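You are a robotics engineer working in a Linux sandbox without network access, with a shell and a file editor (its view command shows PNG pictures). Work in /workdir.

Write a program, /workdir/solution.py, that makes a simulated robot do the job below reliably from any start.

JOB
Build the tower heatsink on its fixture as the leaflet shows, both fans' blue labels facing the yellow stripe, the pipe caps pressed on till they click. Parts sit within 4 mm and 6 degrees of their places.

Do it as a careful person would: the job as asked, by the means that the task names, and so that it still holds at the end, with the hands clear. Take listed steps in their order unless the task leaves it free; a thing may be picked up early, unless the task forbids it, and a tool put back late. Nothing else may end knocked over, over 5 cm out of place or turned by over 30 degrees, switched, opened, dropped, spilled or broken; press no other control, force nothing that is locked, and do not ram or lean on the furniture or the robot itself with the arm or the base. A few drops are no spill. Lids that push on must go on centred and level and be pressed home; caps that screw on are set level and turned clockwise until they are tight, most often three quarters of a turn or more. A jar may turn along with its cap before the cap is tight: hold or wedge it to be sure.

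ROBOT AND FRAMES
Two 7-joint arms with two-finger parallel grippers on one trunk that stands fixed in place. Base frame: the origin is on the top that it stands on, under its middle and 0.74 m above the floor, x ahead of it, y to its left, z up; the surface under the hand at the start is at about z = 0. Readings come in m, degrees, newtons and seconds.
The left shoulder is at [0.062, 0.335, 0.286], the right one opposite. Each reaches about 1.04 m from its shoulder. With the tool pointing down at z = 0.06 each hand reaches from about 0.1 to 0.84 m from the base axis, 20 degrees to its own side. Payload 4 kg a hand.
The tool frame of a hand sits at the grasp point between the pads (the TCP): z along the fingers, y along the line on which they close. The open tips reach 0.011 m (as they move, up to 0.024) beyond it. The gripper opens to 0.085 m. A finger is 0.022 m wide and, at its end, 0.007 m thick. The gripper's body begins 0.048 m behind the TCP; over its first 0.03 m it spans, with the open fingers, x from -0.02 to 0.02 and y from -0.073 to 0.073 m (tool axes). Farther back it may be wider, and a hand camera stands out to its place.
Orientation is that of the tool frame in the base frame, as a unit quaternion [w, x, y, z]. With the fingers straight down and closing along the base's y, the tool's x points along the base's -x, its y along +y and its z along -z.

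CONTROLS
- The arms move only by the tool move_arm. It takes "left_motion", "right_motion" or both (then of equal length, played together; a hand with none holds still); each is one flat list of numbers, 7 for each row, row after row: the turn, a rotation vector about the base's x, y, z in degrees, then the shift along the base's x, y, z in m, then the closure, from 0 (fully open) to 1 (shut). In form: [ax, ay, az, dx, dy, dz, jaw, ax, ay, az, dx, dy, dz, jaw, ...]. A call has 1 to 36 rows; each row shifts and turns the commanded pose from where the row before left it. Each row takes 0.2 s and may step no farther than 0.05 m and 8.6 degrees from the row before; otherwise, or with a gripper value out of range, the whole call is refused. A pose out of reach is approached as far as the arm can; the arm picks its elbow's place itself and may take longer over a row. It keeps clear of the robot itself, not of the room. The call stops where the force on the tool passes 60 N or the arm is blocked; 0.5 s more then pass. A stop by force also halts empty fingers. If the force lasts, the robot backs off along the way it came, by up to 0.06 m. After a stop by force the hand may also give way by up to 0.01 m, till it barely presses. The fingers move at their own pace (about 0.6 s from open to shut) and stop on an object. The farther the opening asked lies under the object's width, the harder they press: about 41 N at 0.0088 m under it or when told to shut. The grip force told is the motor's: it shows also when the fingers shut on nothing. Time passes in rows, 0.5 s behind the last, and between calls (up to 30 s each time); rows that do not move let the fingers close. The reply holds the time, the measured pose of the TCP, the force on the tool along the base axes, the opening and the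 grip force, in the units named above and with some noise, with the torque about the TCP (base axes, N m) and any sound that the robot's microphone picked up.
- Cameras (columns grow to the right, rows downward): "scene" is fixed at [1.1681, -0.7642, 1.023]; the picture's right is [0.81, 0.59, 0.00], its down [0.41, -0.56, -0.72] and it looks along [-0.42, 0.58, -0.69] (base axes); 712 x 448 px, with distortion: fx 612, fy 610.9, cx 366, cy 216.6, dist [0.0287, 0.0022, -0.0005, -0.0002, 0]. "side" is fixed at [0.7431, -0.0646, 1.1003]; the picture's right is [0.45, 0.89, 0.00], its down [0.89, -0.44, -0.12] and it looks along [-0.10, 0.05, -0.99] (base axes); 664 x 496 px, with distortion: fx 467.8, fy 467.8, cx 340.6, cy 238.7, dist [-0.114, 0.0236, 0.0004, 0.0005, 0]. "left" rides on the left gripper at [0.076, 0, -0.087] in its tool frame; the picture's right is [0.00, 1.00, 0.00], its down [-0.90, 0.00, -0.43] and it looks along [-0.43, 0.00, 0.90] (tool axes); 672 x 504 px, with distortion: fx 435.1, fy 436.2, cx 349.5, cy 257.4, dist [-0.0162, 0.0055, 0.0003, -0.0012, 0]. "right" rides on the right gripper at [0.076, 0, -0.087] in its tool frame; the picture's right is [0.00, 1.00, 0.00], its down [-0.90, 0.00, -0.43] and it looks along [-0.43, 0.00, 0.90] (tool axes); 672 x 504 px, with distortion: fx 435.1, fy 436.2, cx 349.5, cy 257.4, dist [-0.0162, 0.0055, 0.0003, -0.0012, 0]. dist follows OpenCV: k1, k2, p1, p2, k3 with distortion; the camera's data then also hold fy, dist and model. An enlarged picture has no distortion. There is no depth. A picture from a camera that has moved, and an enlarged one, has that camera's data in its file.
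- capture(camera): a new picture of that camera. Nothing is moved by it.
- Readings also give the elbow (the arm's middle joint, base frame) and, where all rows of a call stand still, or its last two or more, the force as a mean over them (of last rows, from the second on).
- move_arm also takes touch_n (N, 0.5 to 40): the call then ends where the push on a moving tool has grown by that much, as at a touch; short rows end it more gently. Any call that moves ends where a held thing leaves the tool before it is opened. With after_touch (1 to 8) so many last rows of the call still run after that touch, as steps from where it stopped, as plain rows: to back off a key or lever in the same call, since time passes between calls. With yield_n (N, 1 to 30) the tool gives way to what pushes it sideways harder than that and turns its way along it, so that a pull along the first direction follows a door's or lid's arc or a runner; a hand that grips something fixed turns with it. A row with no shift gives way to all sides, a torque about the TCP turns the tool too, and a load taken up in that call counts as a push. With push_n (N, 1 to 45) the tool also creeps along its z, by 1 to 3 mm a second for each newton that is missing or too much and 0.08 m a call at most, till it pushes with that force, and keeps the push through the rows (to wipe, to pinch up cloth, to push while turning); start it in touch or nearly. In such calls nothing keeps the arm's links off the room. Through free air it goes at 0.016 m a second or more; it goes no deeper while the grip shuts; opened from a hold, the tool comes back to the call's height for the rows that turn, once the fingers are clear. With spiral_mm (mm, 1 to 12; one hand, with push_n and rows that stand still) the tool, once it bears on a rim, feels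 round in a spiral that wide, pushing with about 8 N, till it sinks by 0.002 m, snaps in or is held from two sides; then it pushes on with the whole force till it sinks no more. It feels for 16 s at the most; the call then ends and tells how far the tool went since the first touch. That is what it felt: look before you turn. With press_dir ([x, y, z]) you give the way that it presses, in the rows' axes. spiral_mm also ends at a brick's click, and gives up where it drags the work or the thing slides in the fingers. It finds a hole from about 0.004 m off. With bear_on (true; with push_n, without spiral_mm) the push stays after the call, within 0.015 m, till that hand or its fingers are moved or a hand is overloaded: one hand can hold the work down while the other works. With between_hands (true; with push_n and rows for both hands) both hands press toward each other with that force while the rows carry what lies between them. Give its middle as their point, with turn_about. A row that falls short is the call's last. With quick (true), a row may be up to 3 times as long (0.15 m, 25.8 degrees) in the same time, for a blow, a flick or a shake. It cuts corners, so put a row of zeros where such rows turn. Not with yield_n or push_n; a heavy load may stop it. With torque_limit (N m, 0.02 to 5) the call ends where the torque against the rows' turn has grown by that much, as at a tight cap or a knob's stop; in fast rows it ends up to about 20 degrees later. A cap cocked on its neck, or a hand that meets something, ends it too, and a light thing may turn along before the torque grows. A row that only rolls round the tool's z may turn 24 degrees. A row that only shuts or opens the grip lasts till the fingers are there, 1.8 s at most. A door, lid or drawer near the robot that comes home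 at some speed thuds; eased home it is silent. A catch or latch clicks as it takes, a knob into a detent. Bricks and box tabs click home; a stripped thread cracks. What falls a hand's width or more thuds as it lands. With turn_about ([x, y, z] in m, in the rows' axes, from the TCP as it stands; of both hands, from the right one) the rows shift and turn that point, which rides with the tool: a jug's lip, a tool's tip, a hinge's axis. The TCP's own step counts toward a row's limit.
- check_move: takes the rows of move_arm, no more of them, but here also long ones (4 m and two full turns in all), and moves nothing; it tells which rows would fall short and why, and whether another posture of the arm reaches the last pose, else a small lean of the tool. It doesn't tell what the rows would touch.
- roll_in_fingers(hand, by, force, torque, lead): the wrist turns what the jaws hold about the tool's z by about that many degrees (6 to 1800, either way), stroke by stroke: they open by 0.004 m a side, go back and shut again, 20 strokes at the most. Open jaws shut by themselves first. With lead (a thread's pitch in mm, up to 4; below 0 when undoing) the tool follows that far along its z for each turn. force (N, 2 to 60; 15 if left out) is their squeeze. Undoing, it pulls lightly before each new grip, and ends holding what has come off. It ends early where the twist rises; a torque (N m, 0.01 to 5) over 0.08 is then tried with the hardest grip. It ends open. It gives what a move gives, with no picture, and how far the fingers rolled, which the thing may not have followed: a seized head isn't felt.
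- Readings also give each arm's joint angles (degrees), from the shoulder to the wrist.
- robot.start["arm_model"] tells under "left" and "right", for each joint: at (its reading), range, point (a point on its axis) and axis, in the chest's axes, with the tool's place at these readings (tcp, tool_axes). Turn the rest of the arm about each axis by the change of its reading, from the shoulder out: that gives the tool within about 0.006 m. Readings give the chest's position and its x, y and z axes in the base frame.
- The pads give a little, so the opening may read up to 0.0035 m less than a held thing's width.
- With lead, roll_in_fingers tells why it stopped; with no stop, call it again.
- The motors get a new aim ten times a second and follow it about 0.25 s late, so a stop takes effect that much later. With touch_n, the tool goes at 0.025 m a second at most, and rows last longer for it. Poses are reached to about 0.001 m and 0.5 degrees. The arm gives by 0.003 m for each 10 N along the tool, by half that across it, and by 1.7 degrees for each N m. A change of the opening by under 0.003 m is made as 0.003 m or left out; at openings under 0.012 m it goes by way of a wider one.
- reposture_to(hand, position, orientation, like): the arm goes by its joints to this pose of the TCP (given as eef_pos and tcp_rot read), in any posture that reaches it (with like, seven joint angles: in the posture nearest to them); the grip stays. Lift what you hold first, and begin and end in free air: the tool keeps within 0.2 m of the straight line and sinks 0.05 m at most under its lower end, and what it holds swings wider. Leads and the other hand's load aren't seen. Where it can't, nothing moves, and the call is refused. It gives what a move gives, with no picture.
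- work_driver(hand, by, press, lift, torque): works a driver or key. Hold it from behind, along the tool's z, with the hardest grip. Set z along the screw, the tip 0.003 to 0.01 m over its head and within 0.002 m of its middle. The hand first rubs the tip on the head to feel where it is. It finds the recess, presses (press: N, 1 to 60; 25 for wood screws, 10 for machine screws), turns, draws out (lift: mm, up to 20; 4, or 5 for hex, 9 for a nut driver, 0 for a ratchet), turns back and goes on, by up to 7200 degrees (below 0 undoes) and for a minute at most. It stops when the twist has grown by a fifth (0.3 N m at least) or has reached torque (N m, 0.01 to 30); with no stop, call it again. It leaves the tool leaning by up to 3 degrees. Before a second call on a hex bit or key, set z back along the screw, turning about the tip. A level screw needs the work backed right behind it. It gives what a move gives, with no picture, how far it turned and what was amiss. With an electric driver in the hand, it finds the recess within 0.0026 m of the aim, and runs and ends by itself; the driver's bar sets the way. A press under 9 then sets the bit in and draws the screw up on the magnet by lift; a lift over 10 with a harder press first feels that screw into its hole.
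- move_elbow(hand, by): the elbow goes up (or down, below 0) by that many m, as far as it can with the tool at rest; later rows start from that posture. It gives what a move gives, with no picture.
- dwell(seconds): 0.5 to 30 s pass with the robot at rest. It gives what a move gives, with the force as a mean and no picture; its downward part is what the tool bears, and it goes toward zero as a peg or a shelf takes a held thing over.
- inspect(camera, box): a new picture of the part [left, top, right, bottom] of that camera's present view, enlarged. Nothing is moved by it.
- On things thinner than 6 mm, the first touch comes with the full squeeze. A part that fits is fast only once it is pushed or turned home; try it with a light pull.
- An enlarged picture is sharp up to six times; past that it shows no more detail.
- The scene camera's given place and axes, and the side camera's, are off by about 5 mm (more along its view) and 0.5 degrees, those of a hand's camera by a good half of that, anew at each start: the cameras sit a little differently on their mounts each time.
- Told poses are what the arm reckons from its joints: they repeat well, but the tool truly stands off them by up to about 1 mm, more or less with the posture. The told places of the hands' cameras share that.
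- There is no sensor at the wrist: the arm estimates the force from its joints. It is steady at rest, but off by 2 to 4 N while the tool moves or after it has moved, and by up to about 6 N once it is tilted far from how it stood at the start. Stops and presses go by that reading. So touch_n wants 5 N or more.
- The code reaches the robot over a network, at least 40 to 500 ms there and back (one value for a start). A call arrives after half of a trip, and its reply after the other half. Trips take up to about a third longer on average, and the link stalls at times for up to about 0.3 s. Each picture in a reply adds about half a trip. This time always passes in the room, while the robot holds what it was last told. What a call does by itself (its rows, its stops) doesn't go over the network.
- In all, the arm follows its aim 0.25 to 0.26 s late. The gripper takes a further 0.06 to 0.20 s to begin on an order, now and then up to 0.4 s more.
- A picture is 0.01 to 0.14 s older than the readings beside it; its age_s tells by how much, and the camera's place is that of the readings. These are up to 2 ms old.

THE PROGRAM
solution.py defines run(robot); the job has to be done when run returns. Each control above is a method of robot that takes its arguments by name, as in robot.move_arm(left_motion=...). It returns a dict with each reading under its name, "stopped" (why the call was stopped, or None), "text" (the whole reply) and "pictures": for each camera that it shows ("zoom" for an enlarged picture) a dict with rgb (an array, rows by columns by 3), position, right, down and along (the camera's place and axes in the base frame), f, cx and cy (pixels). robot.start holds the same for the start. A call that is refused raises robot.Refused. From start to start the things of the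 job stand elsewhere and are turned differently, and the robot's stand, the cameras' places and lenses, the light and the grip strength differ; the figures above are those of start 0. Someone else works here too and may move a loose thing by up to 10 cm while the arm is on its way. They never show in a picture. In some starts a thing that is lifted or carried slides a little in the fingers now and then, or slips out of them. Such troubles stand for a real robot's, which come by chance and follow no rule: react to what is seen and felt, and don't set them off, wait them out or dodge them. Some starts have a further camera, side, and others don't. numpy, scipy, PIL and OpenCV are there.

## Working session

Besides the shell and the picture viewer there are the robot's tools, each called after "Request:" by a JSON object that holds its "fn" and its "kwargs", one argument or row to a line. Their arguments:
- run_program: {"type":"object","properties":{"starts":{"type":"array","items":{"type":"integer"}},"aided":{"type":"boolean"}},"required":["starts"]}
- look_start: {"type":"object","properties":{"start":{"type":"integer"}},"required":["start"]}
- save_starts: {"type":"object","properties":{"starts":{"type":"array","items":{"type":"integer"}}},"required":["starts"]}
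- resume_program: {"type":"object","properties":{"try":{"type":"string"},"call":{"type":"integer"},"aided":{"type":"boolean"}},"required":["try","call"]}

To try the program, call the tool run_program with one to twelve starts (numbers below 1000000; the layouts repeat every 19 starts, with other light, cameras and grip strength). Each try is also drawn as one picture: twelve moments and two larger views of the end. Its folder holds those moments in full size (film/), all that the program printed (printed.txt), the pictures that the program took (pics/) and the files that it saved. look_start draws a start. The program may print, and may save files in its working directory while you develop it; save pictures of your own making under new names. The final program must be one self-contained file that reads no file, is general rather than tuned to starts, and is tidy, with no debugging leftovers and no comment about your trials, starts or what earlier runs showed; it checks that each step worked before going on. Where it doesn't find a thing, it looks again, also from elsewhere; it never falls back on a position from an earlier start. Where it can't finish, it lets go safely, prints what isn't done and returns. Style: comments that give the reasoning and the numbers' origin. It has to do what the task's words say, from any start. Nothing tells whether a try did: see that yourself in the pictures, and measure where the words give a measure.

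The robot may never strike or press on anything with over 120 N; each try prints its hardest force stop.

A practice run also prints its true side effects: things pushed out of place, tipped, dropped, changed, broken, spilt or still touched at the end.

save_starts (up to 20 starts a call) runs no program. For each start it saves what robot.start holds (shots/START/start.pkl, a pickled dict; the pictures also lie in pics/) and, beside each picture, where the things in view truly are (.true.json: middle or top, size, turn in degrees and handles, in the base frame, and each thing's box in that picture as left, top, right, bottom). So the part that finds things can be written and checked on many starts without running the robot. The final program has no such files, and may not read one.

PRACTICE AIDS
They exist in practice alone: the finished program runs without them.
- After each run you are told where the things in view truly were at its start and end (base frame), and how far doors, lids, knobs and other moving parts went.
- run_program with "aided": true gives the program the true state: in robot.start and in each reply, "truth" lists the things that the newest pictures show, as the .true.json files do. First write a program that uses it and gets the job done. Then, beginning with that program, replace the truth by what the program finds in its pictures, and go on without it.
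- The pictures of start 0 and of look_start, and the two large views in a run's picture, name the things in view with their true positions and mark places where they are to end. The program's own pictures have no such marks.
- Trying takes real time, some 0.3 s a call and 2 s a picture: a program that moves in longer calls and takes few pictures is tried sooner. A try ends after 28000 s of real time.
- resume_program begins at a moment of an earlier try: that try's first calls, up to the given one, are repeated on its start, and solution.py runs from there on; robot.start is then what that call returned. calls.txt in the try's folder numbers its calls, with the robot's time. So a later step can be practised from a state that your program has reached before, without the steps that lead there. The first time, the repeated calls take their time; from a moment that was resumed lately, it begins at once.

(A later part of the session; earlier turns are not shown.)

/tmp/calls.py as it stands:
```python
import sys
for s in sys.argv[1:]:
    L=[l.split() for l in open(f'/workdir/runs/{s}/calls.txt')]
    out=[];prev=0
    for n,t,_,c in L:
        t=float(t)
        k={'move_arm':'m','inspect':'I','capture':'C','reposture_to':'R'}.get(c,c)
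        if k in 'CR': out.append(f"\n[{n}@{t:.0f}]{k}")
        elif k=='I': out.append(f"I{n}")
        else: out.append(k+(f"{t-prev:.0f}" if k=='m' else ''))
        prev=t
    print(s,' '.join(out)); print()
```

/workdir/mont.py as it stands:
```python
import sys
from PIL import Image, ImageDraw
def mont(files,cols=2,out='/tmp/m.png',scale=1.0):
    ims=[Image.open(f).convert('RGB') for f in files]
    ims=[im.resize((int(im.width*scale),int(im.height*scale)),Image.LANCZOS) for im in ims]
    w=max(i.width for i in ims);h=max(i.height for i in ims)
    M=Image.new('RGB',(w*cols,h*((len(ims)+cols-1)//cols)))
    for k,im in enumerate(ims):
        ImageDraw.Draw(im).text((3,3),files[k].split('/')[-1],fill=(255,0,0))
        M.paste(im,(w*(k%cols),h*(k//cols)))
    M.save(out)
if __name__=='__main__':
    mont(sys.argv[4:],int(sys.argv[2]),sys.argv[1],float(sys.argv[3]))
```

View /workdir/runs/093_start171/film.png

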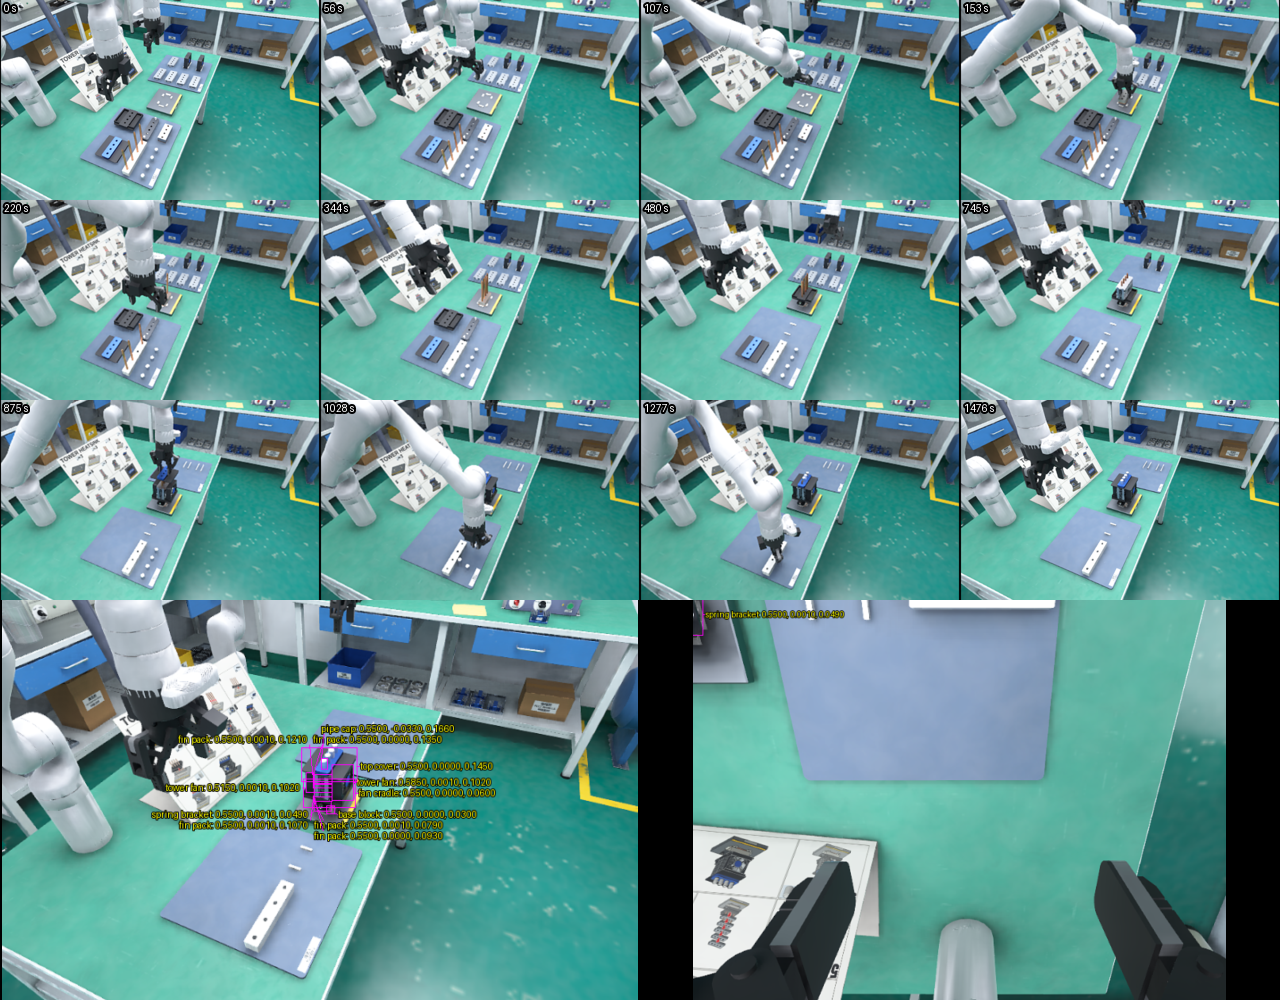

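```bash
cd /workdir && python3 mont.py /tmp/m171.png 4 0.5 runs/093_start171/pics/{435_zoom,437_zoom,545_right,549_zoom,551_zoom,557_zoom,565_zoom,574_zoom,581_zoom,588_zoom,609_zoom,617_zoom}.png; cat dev/p4_parts.py | sed -n 1,330p
```

```text
# ------------------------------------------------------------------ the parts
# A part's frame has its origin in the middle of its top, y along its row of holes and z up; a
# fan's x points out of its label.  The sizes (mm) were measured on the parts.

HOLES = (33, 11, -11, -33)
MAT = 0.006             # the top of the two mats that the parts are laid out on
RAILS = 0.014           # the top of the two rails that hold the thin bracket off its mat


def holes(radius=4.4):
    return [ring([0, y, 0], radius) for y in HOLES]


def pipe_tip(eye):
    return [ring([0, 0, 0], 1.05, 16)] + (flanks(eye, (-7, 4), (-0.5, 1.5), 0.8) or [arc(eye, -7, 4, -1, 32)])


def standing_pipe(eye):
    """Its foot is left out, being sunk in the rack or the base."""
    return joined(pipe_tip(eye) + flanks(eye, (-90, 4), (-8, 4), 5))


def whole_pipe(eye):
    return joined(pipe_tip(eye) + flanks(eye, (-149, 4), (-8, 4), 5) + [arc(eye, -151, 3.9, 1, 40)])


def pipe_side(eye):
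    """A lying pipe, as far as it looks copper: its rim mirrors the ground."""
    tip = joined(flanks(eye, (-7, 3.5), (-0.3, 1.4), 0.8) + [arc(eye, 0.2, 1, 1, 12)])[:2]
    return joined([tip, *flanks(eye, (-149, 3.5), (-8, 3.5), 5), arc(eye, -151.3, 3.3, 1, 40)])


def quarters(radius):
    return list(zip(*(np.split(v, 4) for v in ring([0, 0, 0], radius, 40))))


CAP_TOP = quarters(6.55)                        # its side mirrors the ground
CAP_FROM_AFAR = fixed_outline(quarters(6.9))    # glare spreads the top by about a third of a pixel


def whole_cap(eye):
    return joined(CAP_TOP + [arc(eye, -21, 7.7, 1, 32)])


def cap_side(eye):
    """A lying cap.  Its closed end is chamfered, and the other one shows the bore."""
    top = ring([0, 0, 0], 6.55, 40) if eye[2] > 0.03 else arc(eye, 0, 6.55, 1, 40)
    bore = [ring([0, 0, -21], 4.3, 24), arc(eye, -21, 7.7, -1, 40)] if eye[2] < -0.05 else []
    rims = [top, arc(eye, -2, 7.8, 1, 40), arc(eye, -21, 7.7, 1, 40)]
    return joined(flanks(eye, (-20, 7.8), (-2, 7.8), 1.5) + rims + bore)


def on_face(side, y, z, radius, count):
    """A circle on one of a fan's two faces."""
    return [v[:, [2, 0, 1]] for v in ring([y, z, side * 12.5], radius, count)]


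FAN_TOP = ([segment([s * 12.5, -33, 0], [s * 12.5, 33, 0]) for s in (-1, 1)]
           + [segment([-11, s * 39.8, -4.3], [11, s * 39.8, -4.3], 1.5) for s in (-1, 1)])


def fan_outline(eye):
    if abs(eye[0]) < 0.03:
        return joined(FAN_TOP)
    side = np.sign(eye[0])
    return joined(FAN_TOP + [segment([side * 12.5, s * 40, -8], [side * 12.5, s * 40, -68]) for s in (-1, 1)]
                  + [on_face(side, 0, -40, 15, 32)] + [on_face(side, s * 34.6, -5.4, 2.2, 8) for s in (-1, 1)])


def is_blue(colour):
    r, g, b = np.moveaxis(colour, -1, 0)
    return (b > 1.6 * r) & (b > 1.25 * g)


def shows_label(view, fan):
    """Whether the face on the fan's +x side is the one with the label.  That is blue all over,
    while the hub on the other face has only a blue ring."""
    spots = np.concatenate([on_face(1, 0, -40, radius, 12)[0] for radius in (2, 4, 6, 8, 10)])
    return is_blue(view.colour(view.project(apply(fan, spots)))).mean() > 0.8


def blades(*bearings):
    """The near edges of a lying fan's seven blades, with y toward its top.  They lie 4.7 mm under its face."""
    edge = [turn(Z * bearing) @ [radius, 0, -4.7] for bearing, radius in zip(bearings, (17, 25, 33))]
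    return fixed_outline([segment(R @ a, R @ b, 1.5) for R in turn(np.outer(range(7), Z) * 360 / 7)
                          for a, b in zip(edge, edge[1:])])


FAN_ON_FOOT = pose([0, 0.04, -0.0125], np.array([Z, X, Y]).T)      # a fan's frame in that of one lying label up


def top_side(views, fan):
    """A lying fan's pose with y toward its top.  Its frame is square, but the blades tell the sides apart."""
    label_up = np.mean([shows_label(view, fan @ FAN_ON_FOOT) for view in views]) >= 0.5
    spins = np.array([fan @ flat_pose([0, 0, 0], spin) for spin in range(0, 360, 90)])
    return ranked(views, blades(19.6, 9.2, -4.8) if label_up else blades(150, 159.4, 173), spins)[0]


def has_rolled(view, fan):
    """Whether a standing fan, seen from its label's side, is on another side than its foot."""
    face = fan @ inverse(FAN_ON_FOOT)
    return not np.allclose(top_side([view], face), face)


def copper(colours):
    """0 to 1: how much redder than blue a colour is.  All else on the bench is grey, green or blue."""
    r, g, b = np.moveaxis(colours, -1, 0)
    return np.clip(4 * np.minimum(r - b, 2 * (r - 0.8 * g)) / (r + b + 20), 0, 1)


class Grip:
    """A way to hold a part.  width: the part between the pads; spare: further opening to get round
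    it; depth: fingertips below its frame; offset: fingertips from its middle toward the hand's own
    end; across: and to one side; short: how much sooner they may touch the ground (all mm); lean: of
    the hand toward that end (degrees); endwise: the pads take the part by its two ends.
    A grip with `then` only serves to set the part down so that it can be taken better.  For that the
    hand leans outward by the first angle, with its camera turned from the top by the second."""

    def __init__(self, width, spare, depth, offset=0, lean=0, across=0, short=None, then=None, endwise=False):
        self.width, self.opening, self.depth = width * MM, (width + spare) * MM, depth * MM
        self.tips = np.array([offset, across, -depth]) * MM
        self.short = (short or max(1.5, 0.3 * depth)) * MM
        self.lean, self.then, self.endwise = lean, then, endwise

    def tool(self, yaw):
        """The tool's pose in the part's frame."""
        yaw += 90 * self.endwise
        R = attitude(yaw, self.lean)
        return pose(turn(Z * yaw) @ self.tips - R[:, 2] * tip_reach(self.width), R)


def shifting(width, spare, depth, *offsets, **more):
    """Upright grips that move a part, as it is, to where there is more room."""
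    return [Grip(width, spare, depth, offset, then=(0, 0), **more) for offset in offsets]


class Kind:
    """A sort of part, standing upright.
    half: half its size in x and y; height: from its foot to its top (mm);
    seat: its top above the fixture's top once it is built in (the lowest one of its sort; mm);
    sure: the least support and weakest line at which a fit counts as this part;
    rim, bores: its edges; the pipes hide the bores once it is built in;
    outline, in_hand: outlines to use instead while it stands loose and while it is held;
    shade: a test of its top's colour, given the greys of the picture, of the ground round it and of its holes;
    stray: how far it may be from where a picture from high above puts it, as `slack` in Fit."""

    def __init__(self, name, half, height, seat, grips, sure, rim=(), bores=(), outline=None, in_hand=None,
                 shade=None, stray=(7, 7, 12, 8, 12, 4)):
        self.name, self.grips, self.sure, self.shade, self.stray = name, grips, sure, shade, np.array(stray)
        self.outline = outline or fixed_outline([*rim, *bores])
        self.held_outline = in_hand or self.outline
        self.rim_outline = fixed_outline(rim) if rim else outline
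        self.half, self.height, self.seat = np.array(half) * MM, height * MM, seat * MM
        self.round = half[0] == half[1] < 10
        self.standing, self.upright, self.fallen = self, np.eye(4), []

    def after_a_fall(self, half, height, grips, sure, upright=np.eye(4), outline=None, **more):
        """The same part resting on another side, with a frame of its own that has z up.  `upright` is
        the standing part's frame in that one, needed where it is built in without being set down."""
        state = Kind(self.name, half, height, 0, grips, sure, outline=outline and laid(outline, upright), **more)
        state.standing, state.upright = self, upright
        self.fallen.append(state)
        return state

    def looks_right(self, view, T):
        spots = np.array([[x, y, 0] for x in (-0.6, 0.6) for y in (-0.55, 0, 0.55)]) * [*self.half, 0]
        spots[:, 0] = np.clip(spots[:, 0], -0.01, 0.01)
        around = view.colour_at(T, ring([0, 0, 0], 1.35 * self.half[1] / MM)[0]).mean(1)
        top = np.median(view.colour_at(T, spots), 0)
        inside = view.colour_at(T, np.outer(HOLES, Y) * MM).mean()
        return self.shade is None or self.shade(top, view.grey, np.percentile(around, 60), inside)

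    def matches(self, fit, share=1.0):
        return fit.support >= share * self.sure[0] and fit.weakest >= share * self.sure[1]


# The pipes stand up to 128 mm above a part's seat, but the palm is only 71 mm behind the fingertips.
# So the low parts are held near one end with the hand leaning outward, which lets it take them all
# the way down.  The depths keep the pads' lower corners off what lies beneath.  Further grips are
# for when a neighbour is in a finger's way, or the bracket has left its rails.
UPRIGHT = (6, 6, 12, 0, 0, 0)
BASE = Kind("base block", (19, 42), 24, 24, [Grip(38, 16, 15), Grip(38, 8, 10, 22), Grip(38, 8, 10, -22)], (0.7, 0.3),
            sides(19, 42), holes(4.1), shade=lambda top, grey, *_: top[0] > 1.1 * top[2] or top.min() > 1.2 * grey)
PIPE = Kind("heat pipe", (4, 4), 152, 156, [Grip(8, 20, 36)], (0.6, 0.3),
            outline=standing_pipe, in_hand=whole_pipe, stray=UPRIGHT)
BRACKET = Kind("spring bracket", (19, 64), 3, 27,
               [Grip(38, 14, 3, 44, 38), *shifting(38, 12, 5.5, 0, 30, -30, short=3)], (0.6, 0.2),
               sides(19, 64, corner=10) + [ring([0, y, 11], 4.7) for y in (-58, 58)], holes())
CRADLE = Kind("fan cradle", (52, 52), 27, 54,
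              [Grip(44, 10, 2.5, 21, 35), *shifting(44, 10, 12, 0, 20, -20)], (0.62, 0.0),
              sides(22, 52)[:2] + sides(22, 52, corner=3)[2:]
              + [segment([s * 52, -44, 3], [s * 52, 44, 3], 4) for s in (-1, 1)], holes(),
              shade=lambda top, grey, *_: top.mean() < 1.15 * grey and not is_blue(top))
FIN = Kind("fin pack", (22, 52), 14, 68, [Grip(44, 10, 7.5, 36, 22), *shifting(44, 8, 10, 0, 38, -38, 53, -53)],
           (0.7, 0.3), sides(22, 52), holes(4.3),
           shade=lambda top, grey, *_: top.mean() > 0.95 * grey and not is_blue(top))
FAN = Kind("fan", (12.5, 40), 80, 124, [Grip(80, 5, 25)], (0.55, 0.0), FAN_TOP, outline=fan_outline,
           shade=lambda top, grey, *_: top.mean() < 1.4 * grey and not is_blue(top))
COVER = Kind("top cover", (52, 52), 18, 136, [Grip(36, 16, 6), *shifting(36, 10, 6, 0, 30, -30)], (0.7, 0.3),
             sides(18, 50, corner=8), holes(),      # under glare its blue is burnt out
             shade=lambda top, *_: is_blue(top) or top[2] > max(245, 1.2 * top[0]))
CAP = Kind("pipe cap", (8, 8), 21, 159, [Grip(15.6, 14, 14), *shifting(15.6, 10, 10, 7, -7)], (0.8, 0.6),
           CAP_TOP, in_hand=whole_cap, shade=lambda top, grey, around, _: top.mean() > 1.08 * around, stray=UPRIGHT)

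# A lying pipe, cap or fan is taken with the hand leaning toward its top end.  Once the part is turned
# upright, the hand then points a little downward, clear of the bench and with its camera on top.
LYING_PIPE = PIPE.after_a_fall(
    (4, 76), 4, [Grip(8, 16, 2.6, -16, -15, short=3), *shifting(8, 8, 5, 0, 45, -45, -73, short=3)], (0.54, 0.4),
    pose(Y * 0.076, turn(X * -90)), pipe_side, rim=sides(3.5, 74)[:2], stray=(6, 18, 12, 9, 0, 3),
    shade=lambda top, *_: top[1] - top[2] < 0.4 * top[0])       # copper gives about 0.2, the yellow stripe 0.55
LYING_CAP = CAP.after_a_fall(
    (7.8, 10.5), 7.8, [Grip(15.6, 12, 2.5, -3.5, -20, short=2), *shifting(15.6, 12, 5, 0, short=3),
                       *shifting(21, 10, 5, 0, 7, -7, short=3, endwise=True)], (0.7, 0.4),
    pose(Y * 0.0105, turn(X * -90)), cap_side, rim=sides(7.8, 10.5), shade=CAP.shade, stray=(6, 6, 10, 4, 0, 10))
LYING_FAN = FAN.after_a_fall(
    (40, 40), 25, [Grip(80, 5, 16, -15, -20, then=(70, 0)), *shifting(80, 5, 12, 0)], (0.6, 0.2),
    rim=sides(40, 40, corner=6) + [ring([0, 0, 0], 15, 32)],
    bores=[ring([x, y, 0], 2.2, 8) for x in (-34.6, 34.6) for y in (-34.6, 34.6)], stray=(7, 7, 10, 10, 10, 4))

# The others are stood on the bench leaning past their balance, and tip onto the right side when let
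# go: by 50 degrees from an edge, and by 55 + 62 degrees from upside down.  The cover is too wide for
# the fingers and is then pinched by one of its lips, which are 3 mm thick and 6 mm high.
TIP, FLIP = (50, 90), (62, 180)
FIN.after_a_fall((7, 52), 44, [Grip(14, 14, 14, offset, then=TIP) for offset in (0, 25)], (0.65, 0.4),
                 rim=sides(7, 51.6), shade=lambda top, *_: top.max() < 1.25 * top.min(), stray=(7, 7, 6, 1, 1, 4))
BASE.after_a_fall((12, 42), 38, [Grip(24, 14, 10, then=TIP)], (0.82, 0.6), rim=sides(12, 41.5), shade=BASE.shade)
BASE.after_a_fall((19, 42), 24, [Grip(38, 12, 8, 22, 55, then=FLIP)], (0.8, 0.5), rim=sides(19, 42),
                  shade=lambda top, grey, _, inside: min(top.mean(), inside) > max(grey, 0.8 * top.mean()))
BRACKET.after_a_fall((19, 64), 14, [Grip(38, 14, 2, 44, 55, then=FLIP)], (0.7, 0.3),
                     rim=sides(19, 64, corner=10), bores=holes())
CRADLE.after_a_fall((52, 52), 30, [Grip(36, 14, 3.5, 22, 55, then=FLIP), *shifting(36, 10, 10, 0)], (0.7, 0.3),
                    rim=sides(18, 42, corner=4) + sides(52, 52, -14, corner=7), bores=holes(), shade=CRADLE.shade)
COVER.after_a_fall((52, 52), 12, [Grip(3, 14, -8, 30, 55, across, then=FLIP) for across in (-50, 50)], (0.7, 0.3),
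                   rim=sides(52, 52, corner=7)[2:] + sides(50.5, 46, 6)[:2], bores=holes(), shade=CRADLE.shade)
CAP.after_a_fall((8, 8), 21, [Grip(15.6, 14, 9, then=(60, 0))], (0.8, 0.6),
                 rim=quarters(7.6) + quarters(4.3), stray=UPRIGHT)

# A fan that has landed standing on another side is laid flat first.
ROLLED_FAN = copy.copy(FAN)
ROLLED_FAN.grips = [Grip(80, 5, 25, then=(60, 0))]

HALF_TURN = flat_pose([0, 0, 0], 180)
SOFT = (3.0, 2.0, 1.7)      # reaches for the soft edges of a lying pipe's colour


# ------------------------------------------------------------------ finding parts

def pipe_candidates(view, ground):
    """Places where a copper streak rises from that height as a standing pipe would."""
    points, _, seen = view.plan(ground, 2 * MM)
    redness = ndimage.gaussian_filter(copper(view.rgb), 1.5)
    score = np.zeros(seen.shape)
    heights = np.arange(0.036, 0.152, 0.008)
    for z in heights:
        pixels = view.project(points + z * Z)
        score += ndimage.map_coordinates(redness, [pixels[..., 1], pixels[..., 0]], order=1) / len(heights)
    peaks = np.argwhere((score == ndimage.maximum_filter(score, 15)) & (score > 0.5))
    return [pose(points[cell] + PIPE.height * Z) for cell in sorted(map(tuple, peaks), key=lambda c: -score[c])]


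def fit_near(kind, view, guess, span, outline=None):
    """Fits a part within `span` mm of the guess, at about its height and slant."""
    outline, frame = outline or kind.outline, pose(guess[:3, 3])
    if kind.round:          # their edges are small and close together, so the search has to be fine
        near = ranked([view], outline, variations(guess, frame, x=(span, 0.4), y=(span, 0.4)), 0.3 * MM)[0]
        return Fit([view], outline, near, [3, 3, 0, 0, 0, 0], reaches=(0.7, 0.5))
    if kind is LYING_PIPE:
        return Fit([view.only_copper()], kind.rim_outline, guess, [2, 0, 0, 0, 0, 2], guess, SOFT)
    near = ranked([view], outline, variations(guess, frame, x=(span, 1), y=(span, 1), rz=(span / 2, 1)))[0]
    return Fit([view], outline, near, [3, 3, 1.5, 0.3, 0.3, 3])


def lying_pipe_candidates(view, ground):
    """Poses along which the picture is copper, with the share of the length that is."""
    view, axis = view.only_copper(), segment([0, -82, 0], [0, 82, 0])[0]
    guesses = scan(view, LYING_PIPE.rim_outline, ground + LYING_PIPE.height, np.arange(0, 180, 1.5), 0.15)[:30]
    guesses = [slid for T in guesses for slid in variations(T, T, y=(60, 4))]     # its flanks do not fix it lengthwise
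    shares = [np.average(view.colour_at(T, axis)[:, 0] > 25, weights=0.2 - np.abs(axis[:, 1])) for T in guesses]
    return [(share, T) for share, T in zip(shares, guesses) if share > 0.55]


def find(kind, view, ground, allowed):
    """Parts of this kind that rest at that height, in a picture from high above: how well each fits, and
    its pose.  A level one that is in full sight gets over 0.62, one that is askew still about 0.4."""
    if kind is LYING_PIPE:
        found, apart = sorted(lying_pipe_candidates(view, ground), key=lambda pair: -pair[0]), 0.075
        found = [(share, T) for share, T in found if allowed(T)]
    else:
        outline = CAP_FROM_AFAR if kind is CAP else kind.outline
        if kind is PIPE:
            guesses = pipe_candidates(view, ground)
        else:
            yaws = [0] if kind.round else np.arange(0, 180, 3)
            guesses = scan(view, kind.rim_outline if kind is LYING_CAP else outline, ground + kind.height, yaws, 0.25)
        guesses = [T for T in guesses[:150] if kind.looks_right(view, T) and allowed(T)]
        fits = [fit_near(kind, view, T, 4, outline) for T in guesses[:12]]
        fits.sort(key=lambda fit: -fit.support - 0.3 * fit.weakest)
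        for fit in fits[:4]: log("survey", kind.name, kind.half / MM, six(fit.pose), quality(fit))  # dev
        found, apart = [(fit.support, fit.pose) for fit in fits if fit.support > 0.38], 1.8 * kind.half[0]
    kept = []
    for support, T in found:
        if all(np.linalg.norm(T[:2, 3] - other[:2, 3]) > apart for _, other in kept):
            kept.append((support, T))
    return kept


def fit_askew(kind, views, guess):
    """Fits a part that has come to rest near the guess, maybe at another height or on a slant.
    It takes pictures from several sides, for one alone tells little of either."""
    reaches = (1.2, 0.7, 0.5) if kind.half[0] < 0.01 else (3.0, 2.0, 1.0, 0.5)
    if kind is LYING_PIPE:
        views, reaches = [view.only_copper() for view in views], SOFT
    starts = [home_in(views, kind.outline, guess, kind.stray)]
    if kind in (LYING_PIPE, LYING_CAP):         # either end may be the top
        starts.append(home_in(views, kind.outline, starts[0] @ HALF_TURN, kind.stray * [0.3, 0.7, 0.3, 0.3, 0, 0.3]))
    elif len(views) > 1 and not kind.round:     # it may lean steeply on something
        starts.append(home_in(views, kind.outline, guess, kind.stray * 1.7))
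    fits = [Fit(views, kind.outline, T, np.minimum(kind.stray, 5), T, reaches) for T in starts]
    for fit in fits:        # the arm's reckoning errs differently in each posture, so each picture judges by itself
        alone = [Fit([view], kind.outline, fit.pose, [0.7, 0.7, 0, 0, 0, 0], reaches=reaches[-2:]) for view in views]
        fit.support, fit.weakest = np.mean([(one.support, one.weakest) for one in alone], 0)
    return max(fits, key=lambda fit: fit.support)


def ways_out(views, pipe):
    """Shifts that draw a lying pipe out from under the rim of the cradle or the cover, if it lies there:
    along itself, or else sideways to where it is lighter, both those parts being darker than the mat."""
    axis = np.arange(-0.07, 0.071, 0.005)[:, None] * Y
```

View /tmp/m171.png

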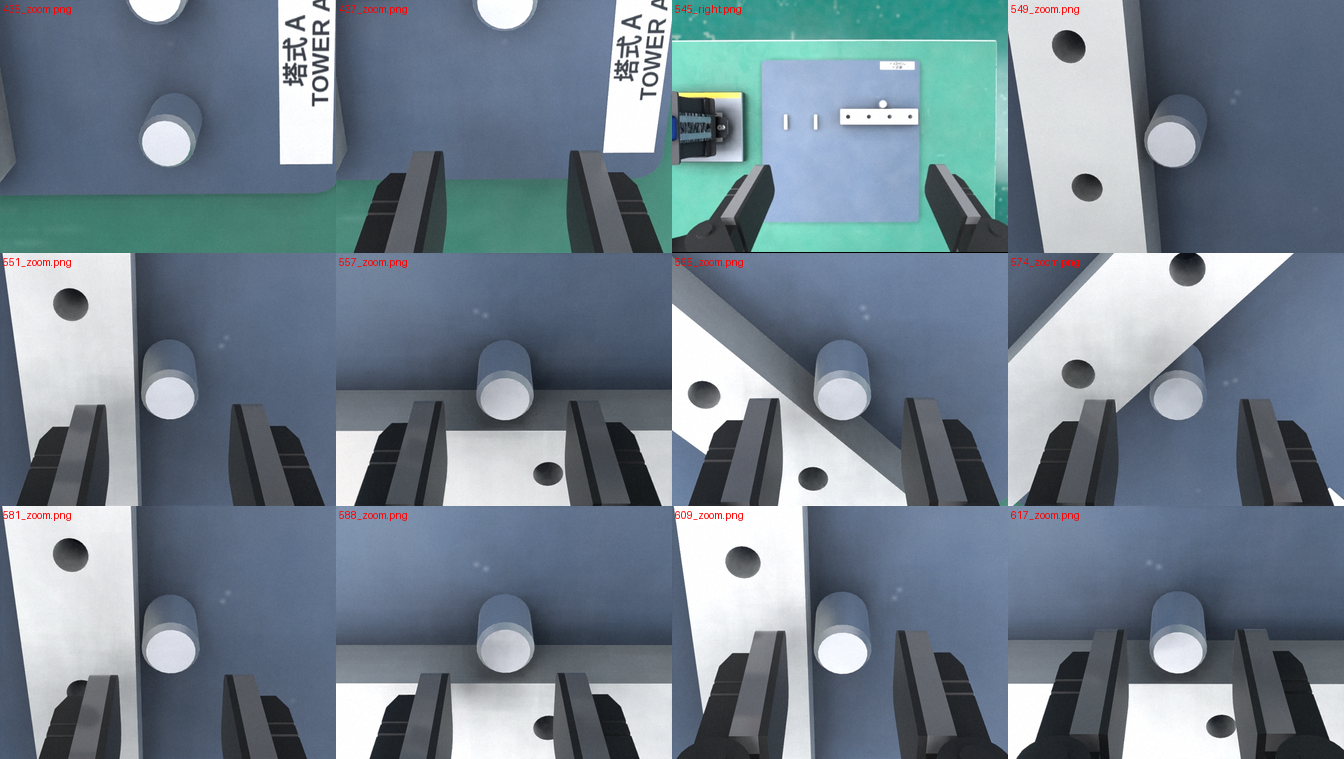

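View /workdir/runs/093_start173/film.png

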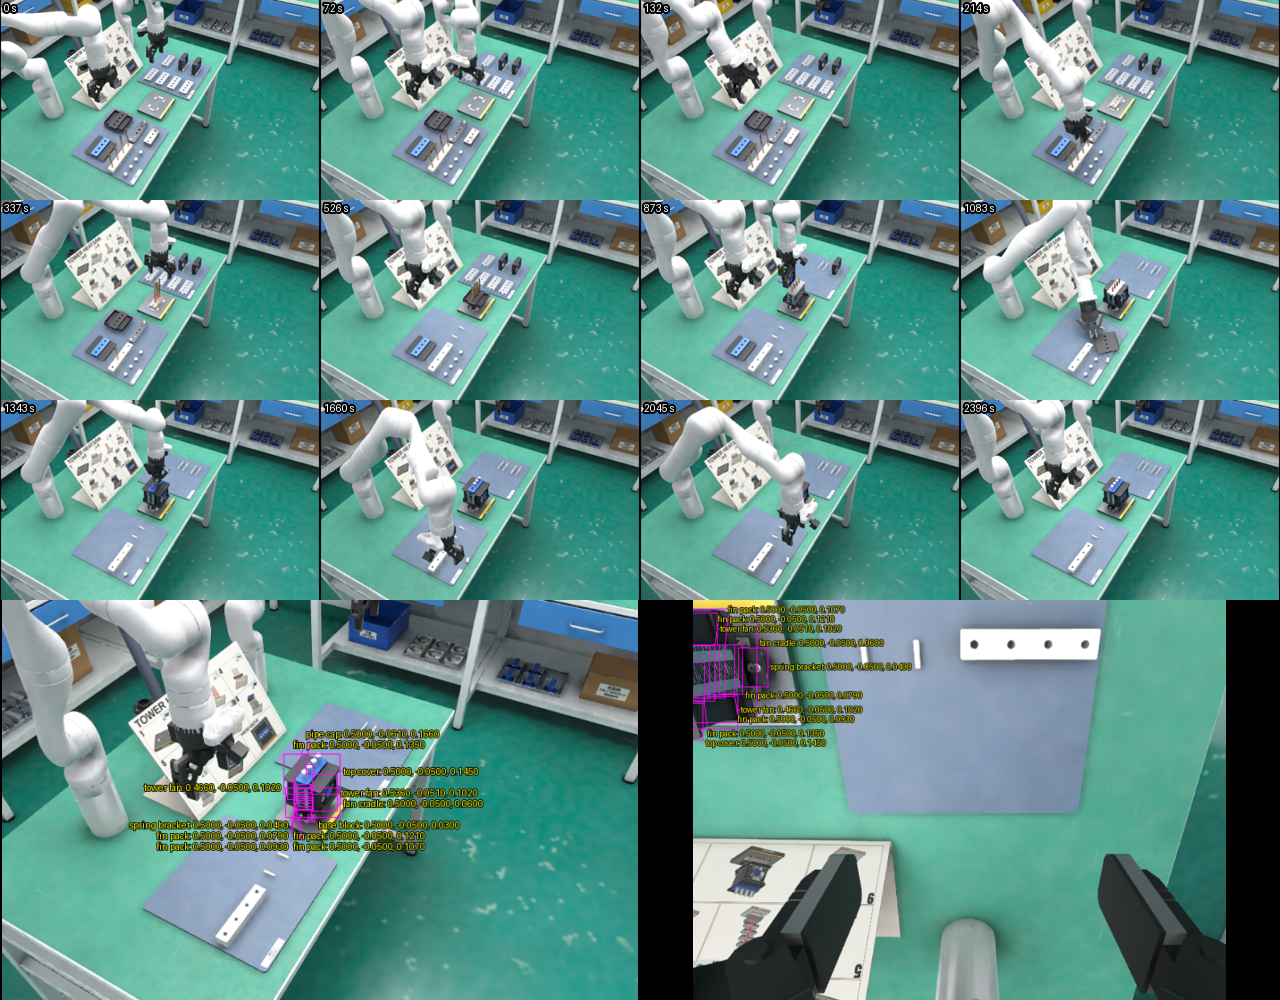

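```bash
cd /workdir && python3 /tmp/calls.py 093_start173 | tail -28 | head -16 | cut -c1-1000; ls runs/093_start173/pics/*.png | awk -F/ '{print $4}' | grep -v zoom | tr '\n' ' '; echo;  ls runs/093_start173/pics/*.png | awk -F/ '{print $4}' | tail -175 | tr '\n' ' '
```

```text
[122@320]C m2 m4 m1 m3 m2 m2 m2 I130 m5 I132 m2 m3 I135 m2 m5 m2 m2 m6 
[141@366]C m2 m4 m1 m3 m2 m2 m2 I149 m7 
[151@390]C m9 m5 I154 m5 
[156@410]C m2 m2 m2 m2 m5 
[162@424]C m2 m4 m8 m2 m3 m2 m3 m2 I171 m8 
[173@458]C m8 m5 I176 m5 I178 m2 m2 m2 m2 m5 I184 m2 m1 m4 m8 m1 m3 m2 m2 m2 I194 m2 
[196@526]R m3 
[198@529]C m8 m5 I201 m5 I203 m2 m1 m2 m2 m2 m5 I210 m2 m4 m7 m3 m18 m2 m2 m2 m2 I220 m4 m5 I223 m5 I225 m2 m2 m2 m2 m5 I231 m2 m4 m6 m3 m18 m2 m2 m2 m2 I241 m4 m5 I244 m5 I246 m2 m3 m2 m2 m5 I252 m2 m3 m2 m2 I257 m2 m4 m5 m3 m2 m2 m2 I265 m4 m5 I268 m5 I270 m2 m1 m3 m2 m2 m5 I277 m2 m4 m4 m3 m2 m2 m2 I285 m5 m5 I288 m5 I290 m2 m2 m2 m2 m6 I296 m2 m1 m4 m3 m3 m2 m2 m2 I305 m7 
[307@843]C m4 m3 I310 m5 I312 m2 m1 m4 m2 m2 m6 I319 m2 m5 m2 m2 m1 m3 m2 m2 m2 I329 m5 m3 I332 m5 I334 m2 m2 m4 m2 m2 m6 I341 m2 m4 m2 m2 m1 m3 m2 m2 m2 I351 m2 
[353@955]R m3 
[355@958]C m8 m5 I358 m5 I360 m2 m1 m1 m2 m2 m2 m4 m2 m3 m6 
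[371@1002]C m6 I373 I374 m2 m6 m2 I378 m6 m2 I381 m6 m2 I384 m13 m4 m2 m1 m1 m1 m3 m8 m5 m8 m1 I396 m2 m1 m1 m2 m2 m2 m8 m2 m8 m3 m6 m2 m3 m4 m2 m8 
[413@1143]C m2 m7 I416 m6 I418 m6 I420 m12 m2 m8 I424 m2 m2 m2 m2 m4 I430 m2 m4 m3 m3 m2 m2 m2 I438 m7 
[440@1227]C m8 m5 I443 m5 I445 m2 m3 m2 m2 m6 I451 m2 m1 m4 m1 m3 m2 m2 m2 m2 m1 m4 m2 m2 m2 m2 m3 m2 m2 I470 m5 m5 I473 m5 I475 m2 m3 m2 m2 m6 I481 m2 m4 m1 m4 m2 m2 m2 m2 m2 m4 m2 m2 m2 m2 m2 m2 m3 m2 m3 I501 m5 m5 I504 m5 I506 m2 m3 m2 m2 m6 I512 m2 m4 m1 m4 m2 m2 m2 m2 m1 m4 m2 m2 m2 m2 m2 m3 m2 m3 I531 m4 m5 I534 m1 m3 I537 m6 I539 m6 I541 m9 
[543@1484]C m8 m5 I546 m2 m3 I549 m6 I551 m6 I553 m14 I555 I556 I557 I558 I559 I560 I561 I562 I563 I564 I565 I566 I567 I568 I569 I570 I571 I572 I573 I574 I575 I576 m2 m7 I579 m6 I581 m6 I583 m4 m8 m2 I587 m6 I589 m6 I591 m7 m8 m2 m2 I596 m6 m2 I599 m6 m2 I602 m7 m8 m2 m2 I607 m6 m2 I610 m6 m2 I613 m12 
[615@1701]C m9 I617 I618 I619 I620 I621 I622 I623 I624 I625 I626 I627 I628 I629 I630 I631 I632 I633 I634 I635 I636 I637 m2 m6 m2 I641 m6 m2 I644 m6 m2 I647 m12 
000_left.png 000_right.png 000_scene.png 000_side.png 010_left.png 064_right.png 092_right.png 107_right.png 130_right.png 153_right.png 174_right.png 185_right.png 191_right.png 198_right.png 210_right.png 238_left.png 355_left.png 405_right.png 422_right.png 467_right.png 495_right.png 601_right.png 676_right.png 711_right.png 754_right.png 837_right.png 
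498_zoom.png 500_zoom.png 506_zoom.png 526_zoom.png 529_zoom.png 531_zoom.png 537_zoom.png 558_zoom.png 561_zoom.png 563_zoom.png 569_zoom.png 589_zoom.png 592_zoom.png 595_zoom.png 597_zoom.png 599_zoom.png 601_right.png 605_zoom.png 608_zoom.png 610_zoom.png 612_zoom.png 614_zoom.png 615_zoom.png 616_zoom.png 617_zoom.png 618_zoom.png 619_zoom.png 620_zoom.png 621_zoom.png 622_zoom.png 623_zoom.png 624_zoom.png 625_zoom.png 626_zoom.png 627_zoom.png 628_zoom.png 629_zoom.png 630_zoom.png 631_zoom.png 632_zoom.png 633_zoom.png 634_zoom.png 635_zoom.png 639_zoom.png 641_zoom.png 643_zoom.png 647_zoom.png 649_zoom.png 651_zoom.png 656_zoom.png 659_zoom.png 662_zoom.png 668_zoom.png 671_zoom.png 674_zoom.png 676_right.png 678_zoom.png 679_zoom.png 680_zoom.png 681_zoom.png 682_zoom.png 683_zoom.png 684_zoom.png 685_zoom.png 686_zoom.png 687_zoom.png 688_zoom.png 689_zoom.png 690_zoom.png 691_zoom.png 692_zoom.png 693_zoom.png 694_zoom.png 695_zoom.png 696_zoom.png 697_zoom.png 698_zoom.png 703_zoom.png 706_zoom.png 709_zoom.png 711_right.png 716_zoom.png 719_zoom.png 721_zoom.png 723_zoom.png 727_zoom.png 728_zoom.png 730_zoom.png 731_zoom.png 732_zoom.png 733_zoom.png 734_zoom.png 735_zoom.png 736_zoom.png 737_zoom.png 738_zoom.png 744_zoom.png 747_zoom.png 750_zoom.png 754_right.png 759_zoom.png 762_zoom.png 764_zoom.png 767_zoom.png 772_zoom.png 775_zoom.png 777_zoom.png 779_zoom.png 783_zoom.png 786_zoom.png 788_zoom.png 790_zoom.png 794_zoom.png 797_zoom.png 800_zoom.png 802_zoom.png 804_zoom.png 805_zoom.png 806_zoom.png 807_zoom.png 808_zoom.png 809_zoom.png 810_zoom.png 811_zoom.png 812_zoom.png 813_zoom.png 814_zoom.png 815_zoom.png 816_zoom.png 817_zoom.png 818_zoom.png 819_zoom.png 820_zoom.png 821_zoom.png 822_zoom.png 823_zoom.png 824_zoom.png 825_zoom.png 830_zoom.png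 833_zoom.png 835_zoom.png 837_right.png 841_zoom.png 843_zoom.png 845_zoom.png 849_zoom.png 852_zoom.png 854_zoom.png 856_zoom.png 860_zoom.png 863_zoom.png 865_zoom.png 867_zoom.png 869_zoom.png 870_zoom.png 871_zoom.png 872_zoom.png 873_zoom.png 874_zoom.png 875_zoom.png 876_zoom.png 877_zoom.png 878_zoom.png 879_zoom.png 881_zoom.png 882_zoom.png 883_zoom.png 884_zoom.png 885_zoom.png 889_zoom.png 892_zoom.png 895_zoom.png 899_zoom.png 907_zoom.png 924_zoom.png 
```

```bash
cd /workdir && python3 mont.py /tmp/m173.png 2 1 runs/093_start173/pics/{601_right,676_right,754_right,837_right}.png; python3 mont.py /tmp/m173b.png 4 0.5 runs/093_start173/pics/{881,882,883,884,885,889,892,895,899,907,592,605}_zoom.png
```

```text
(no output)
```

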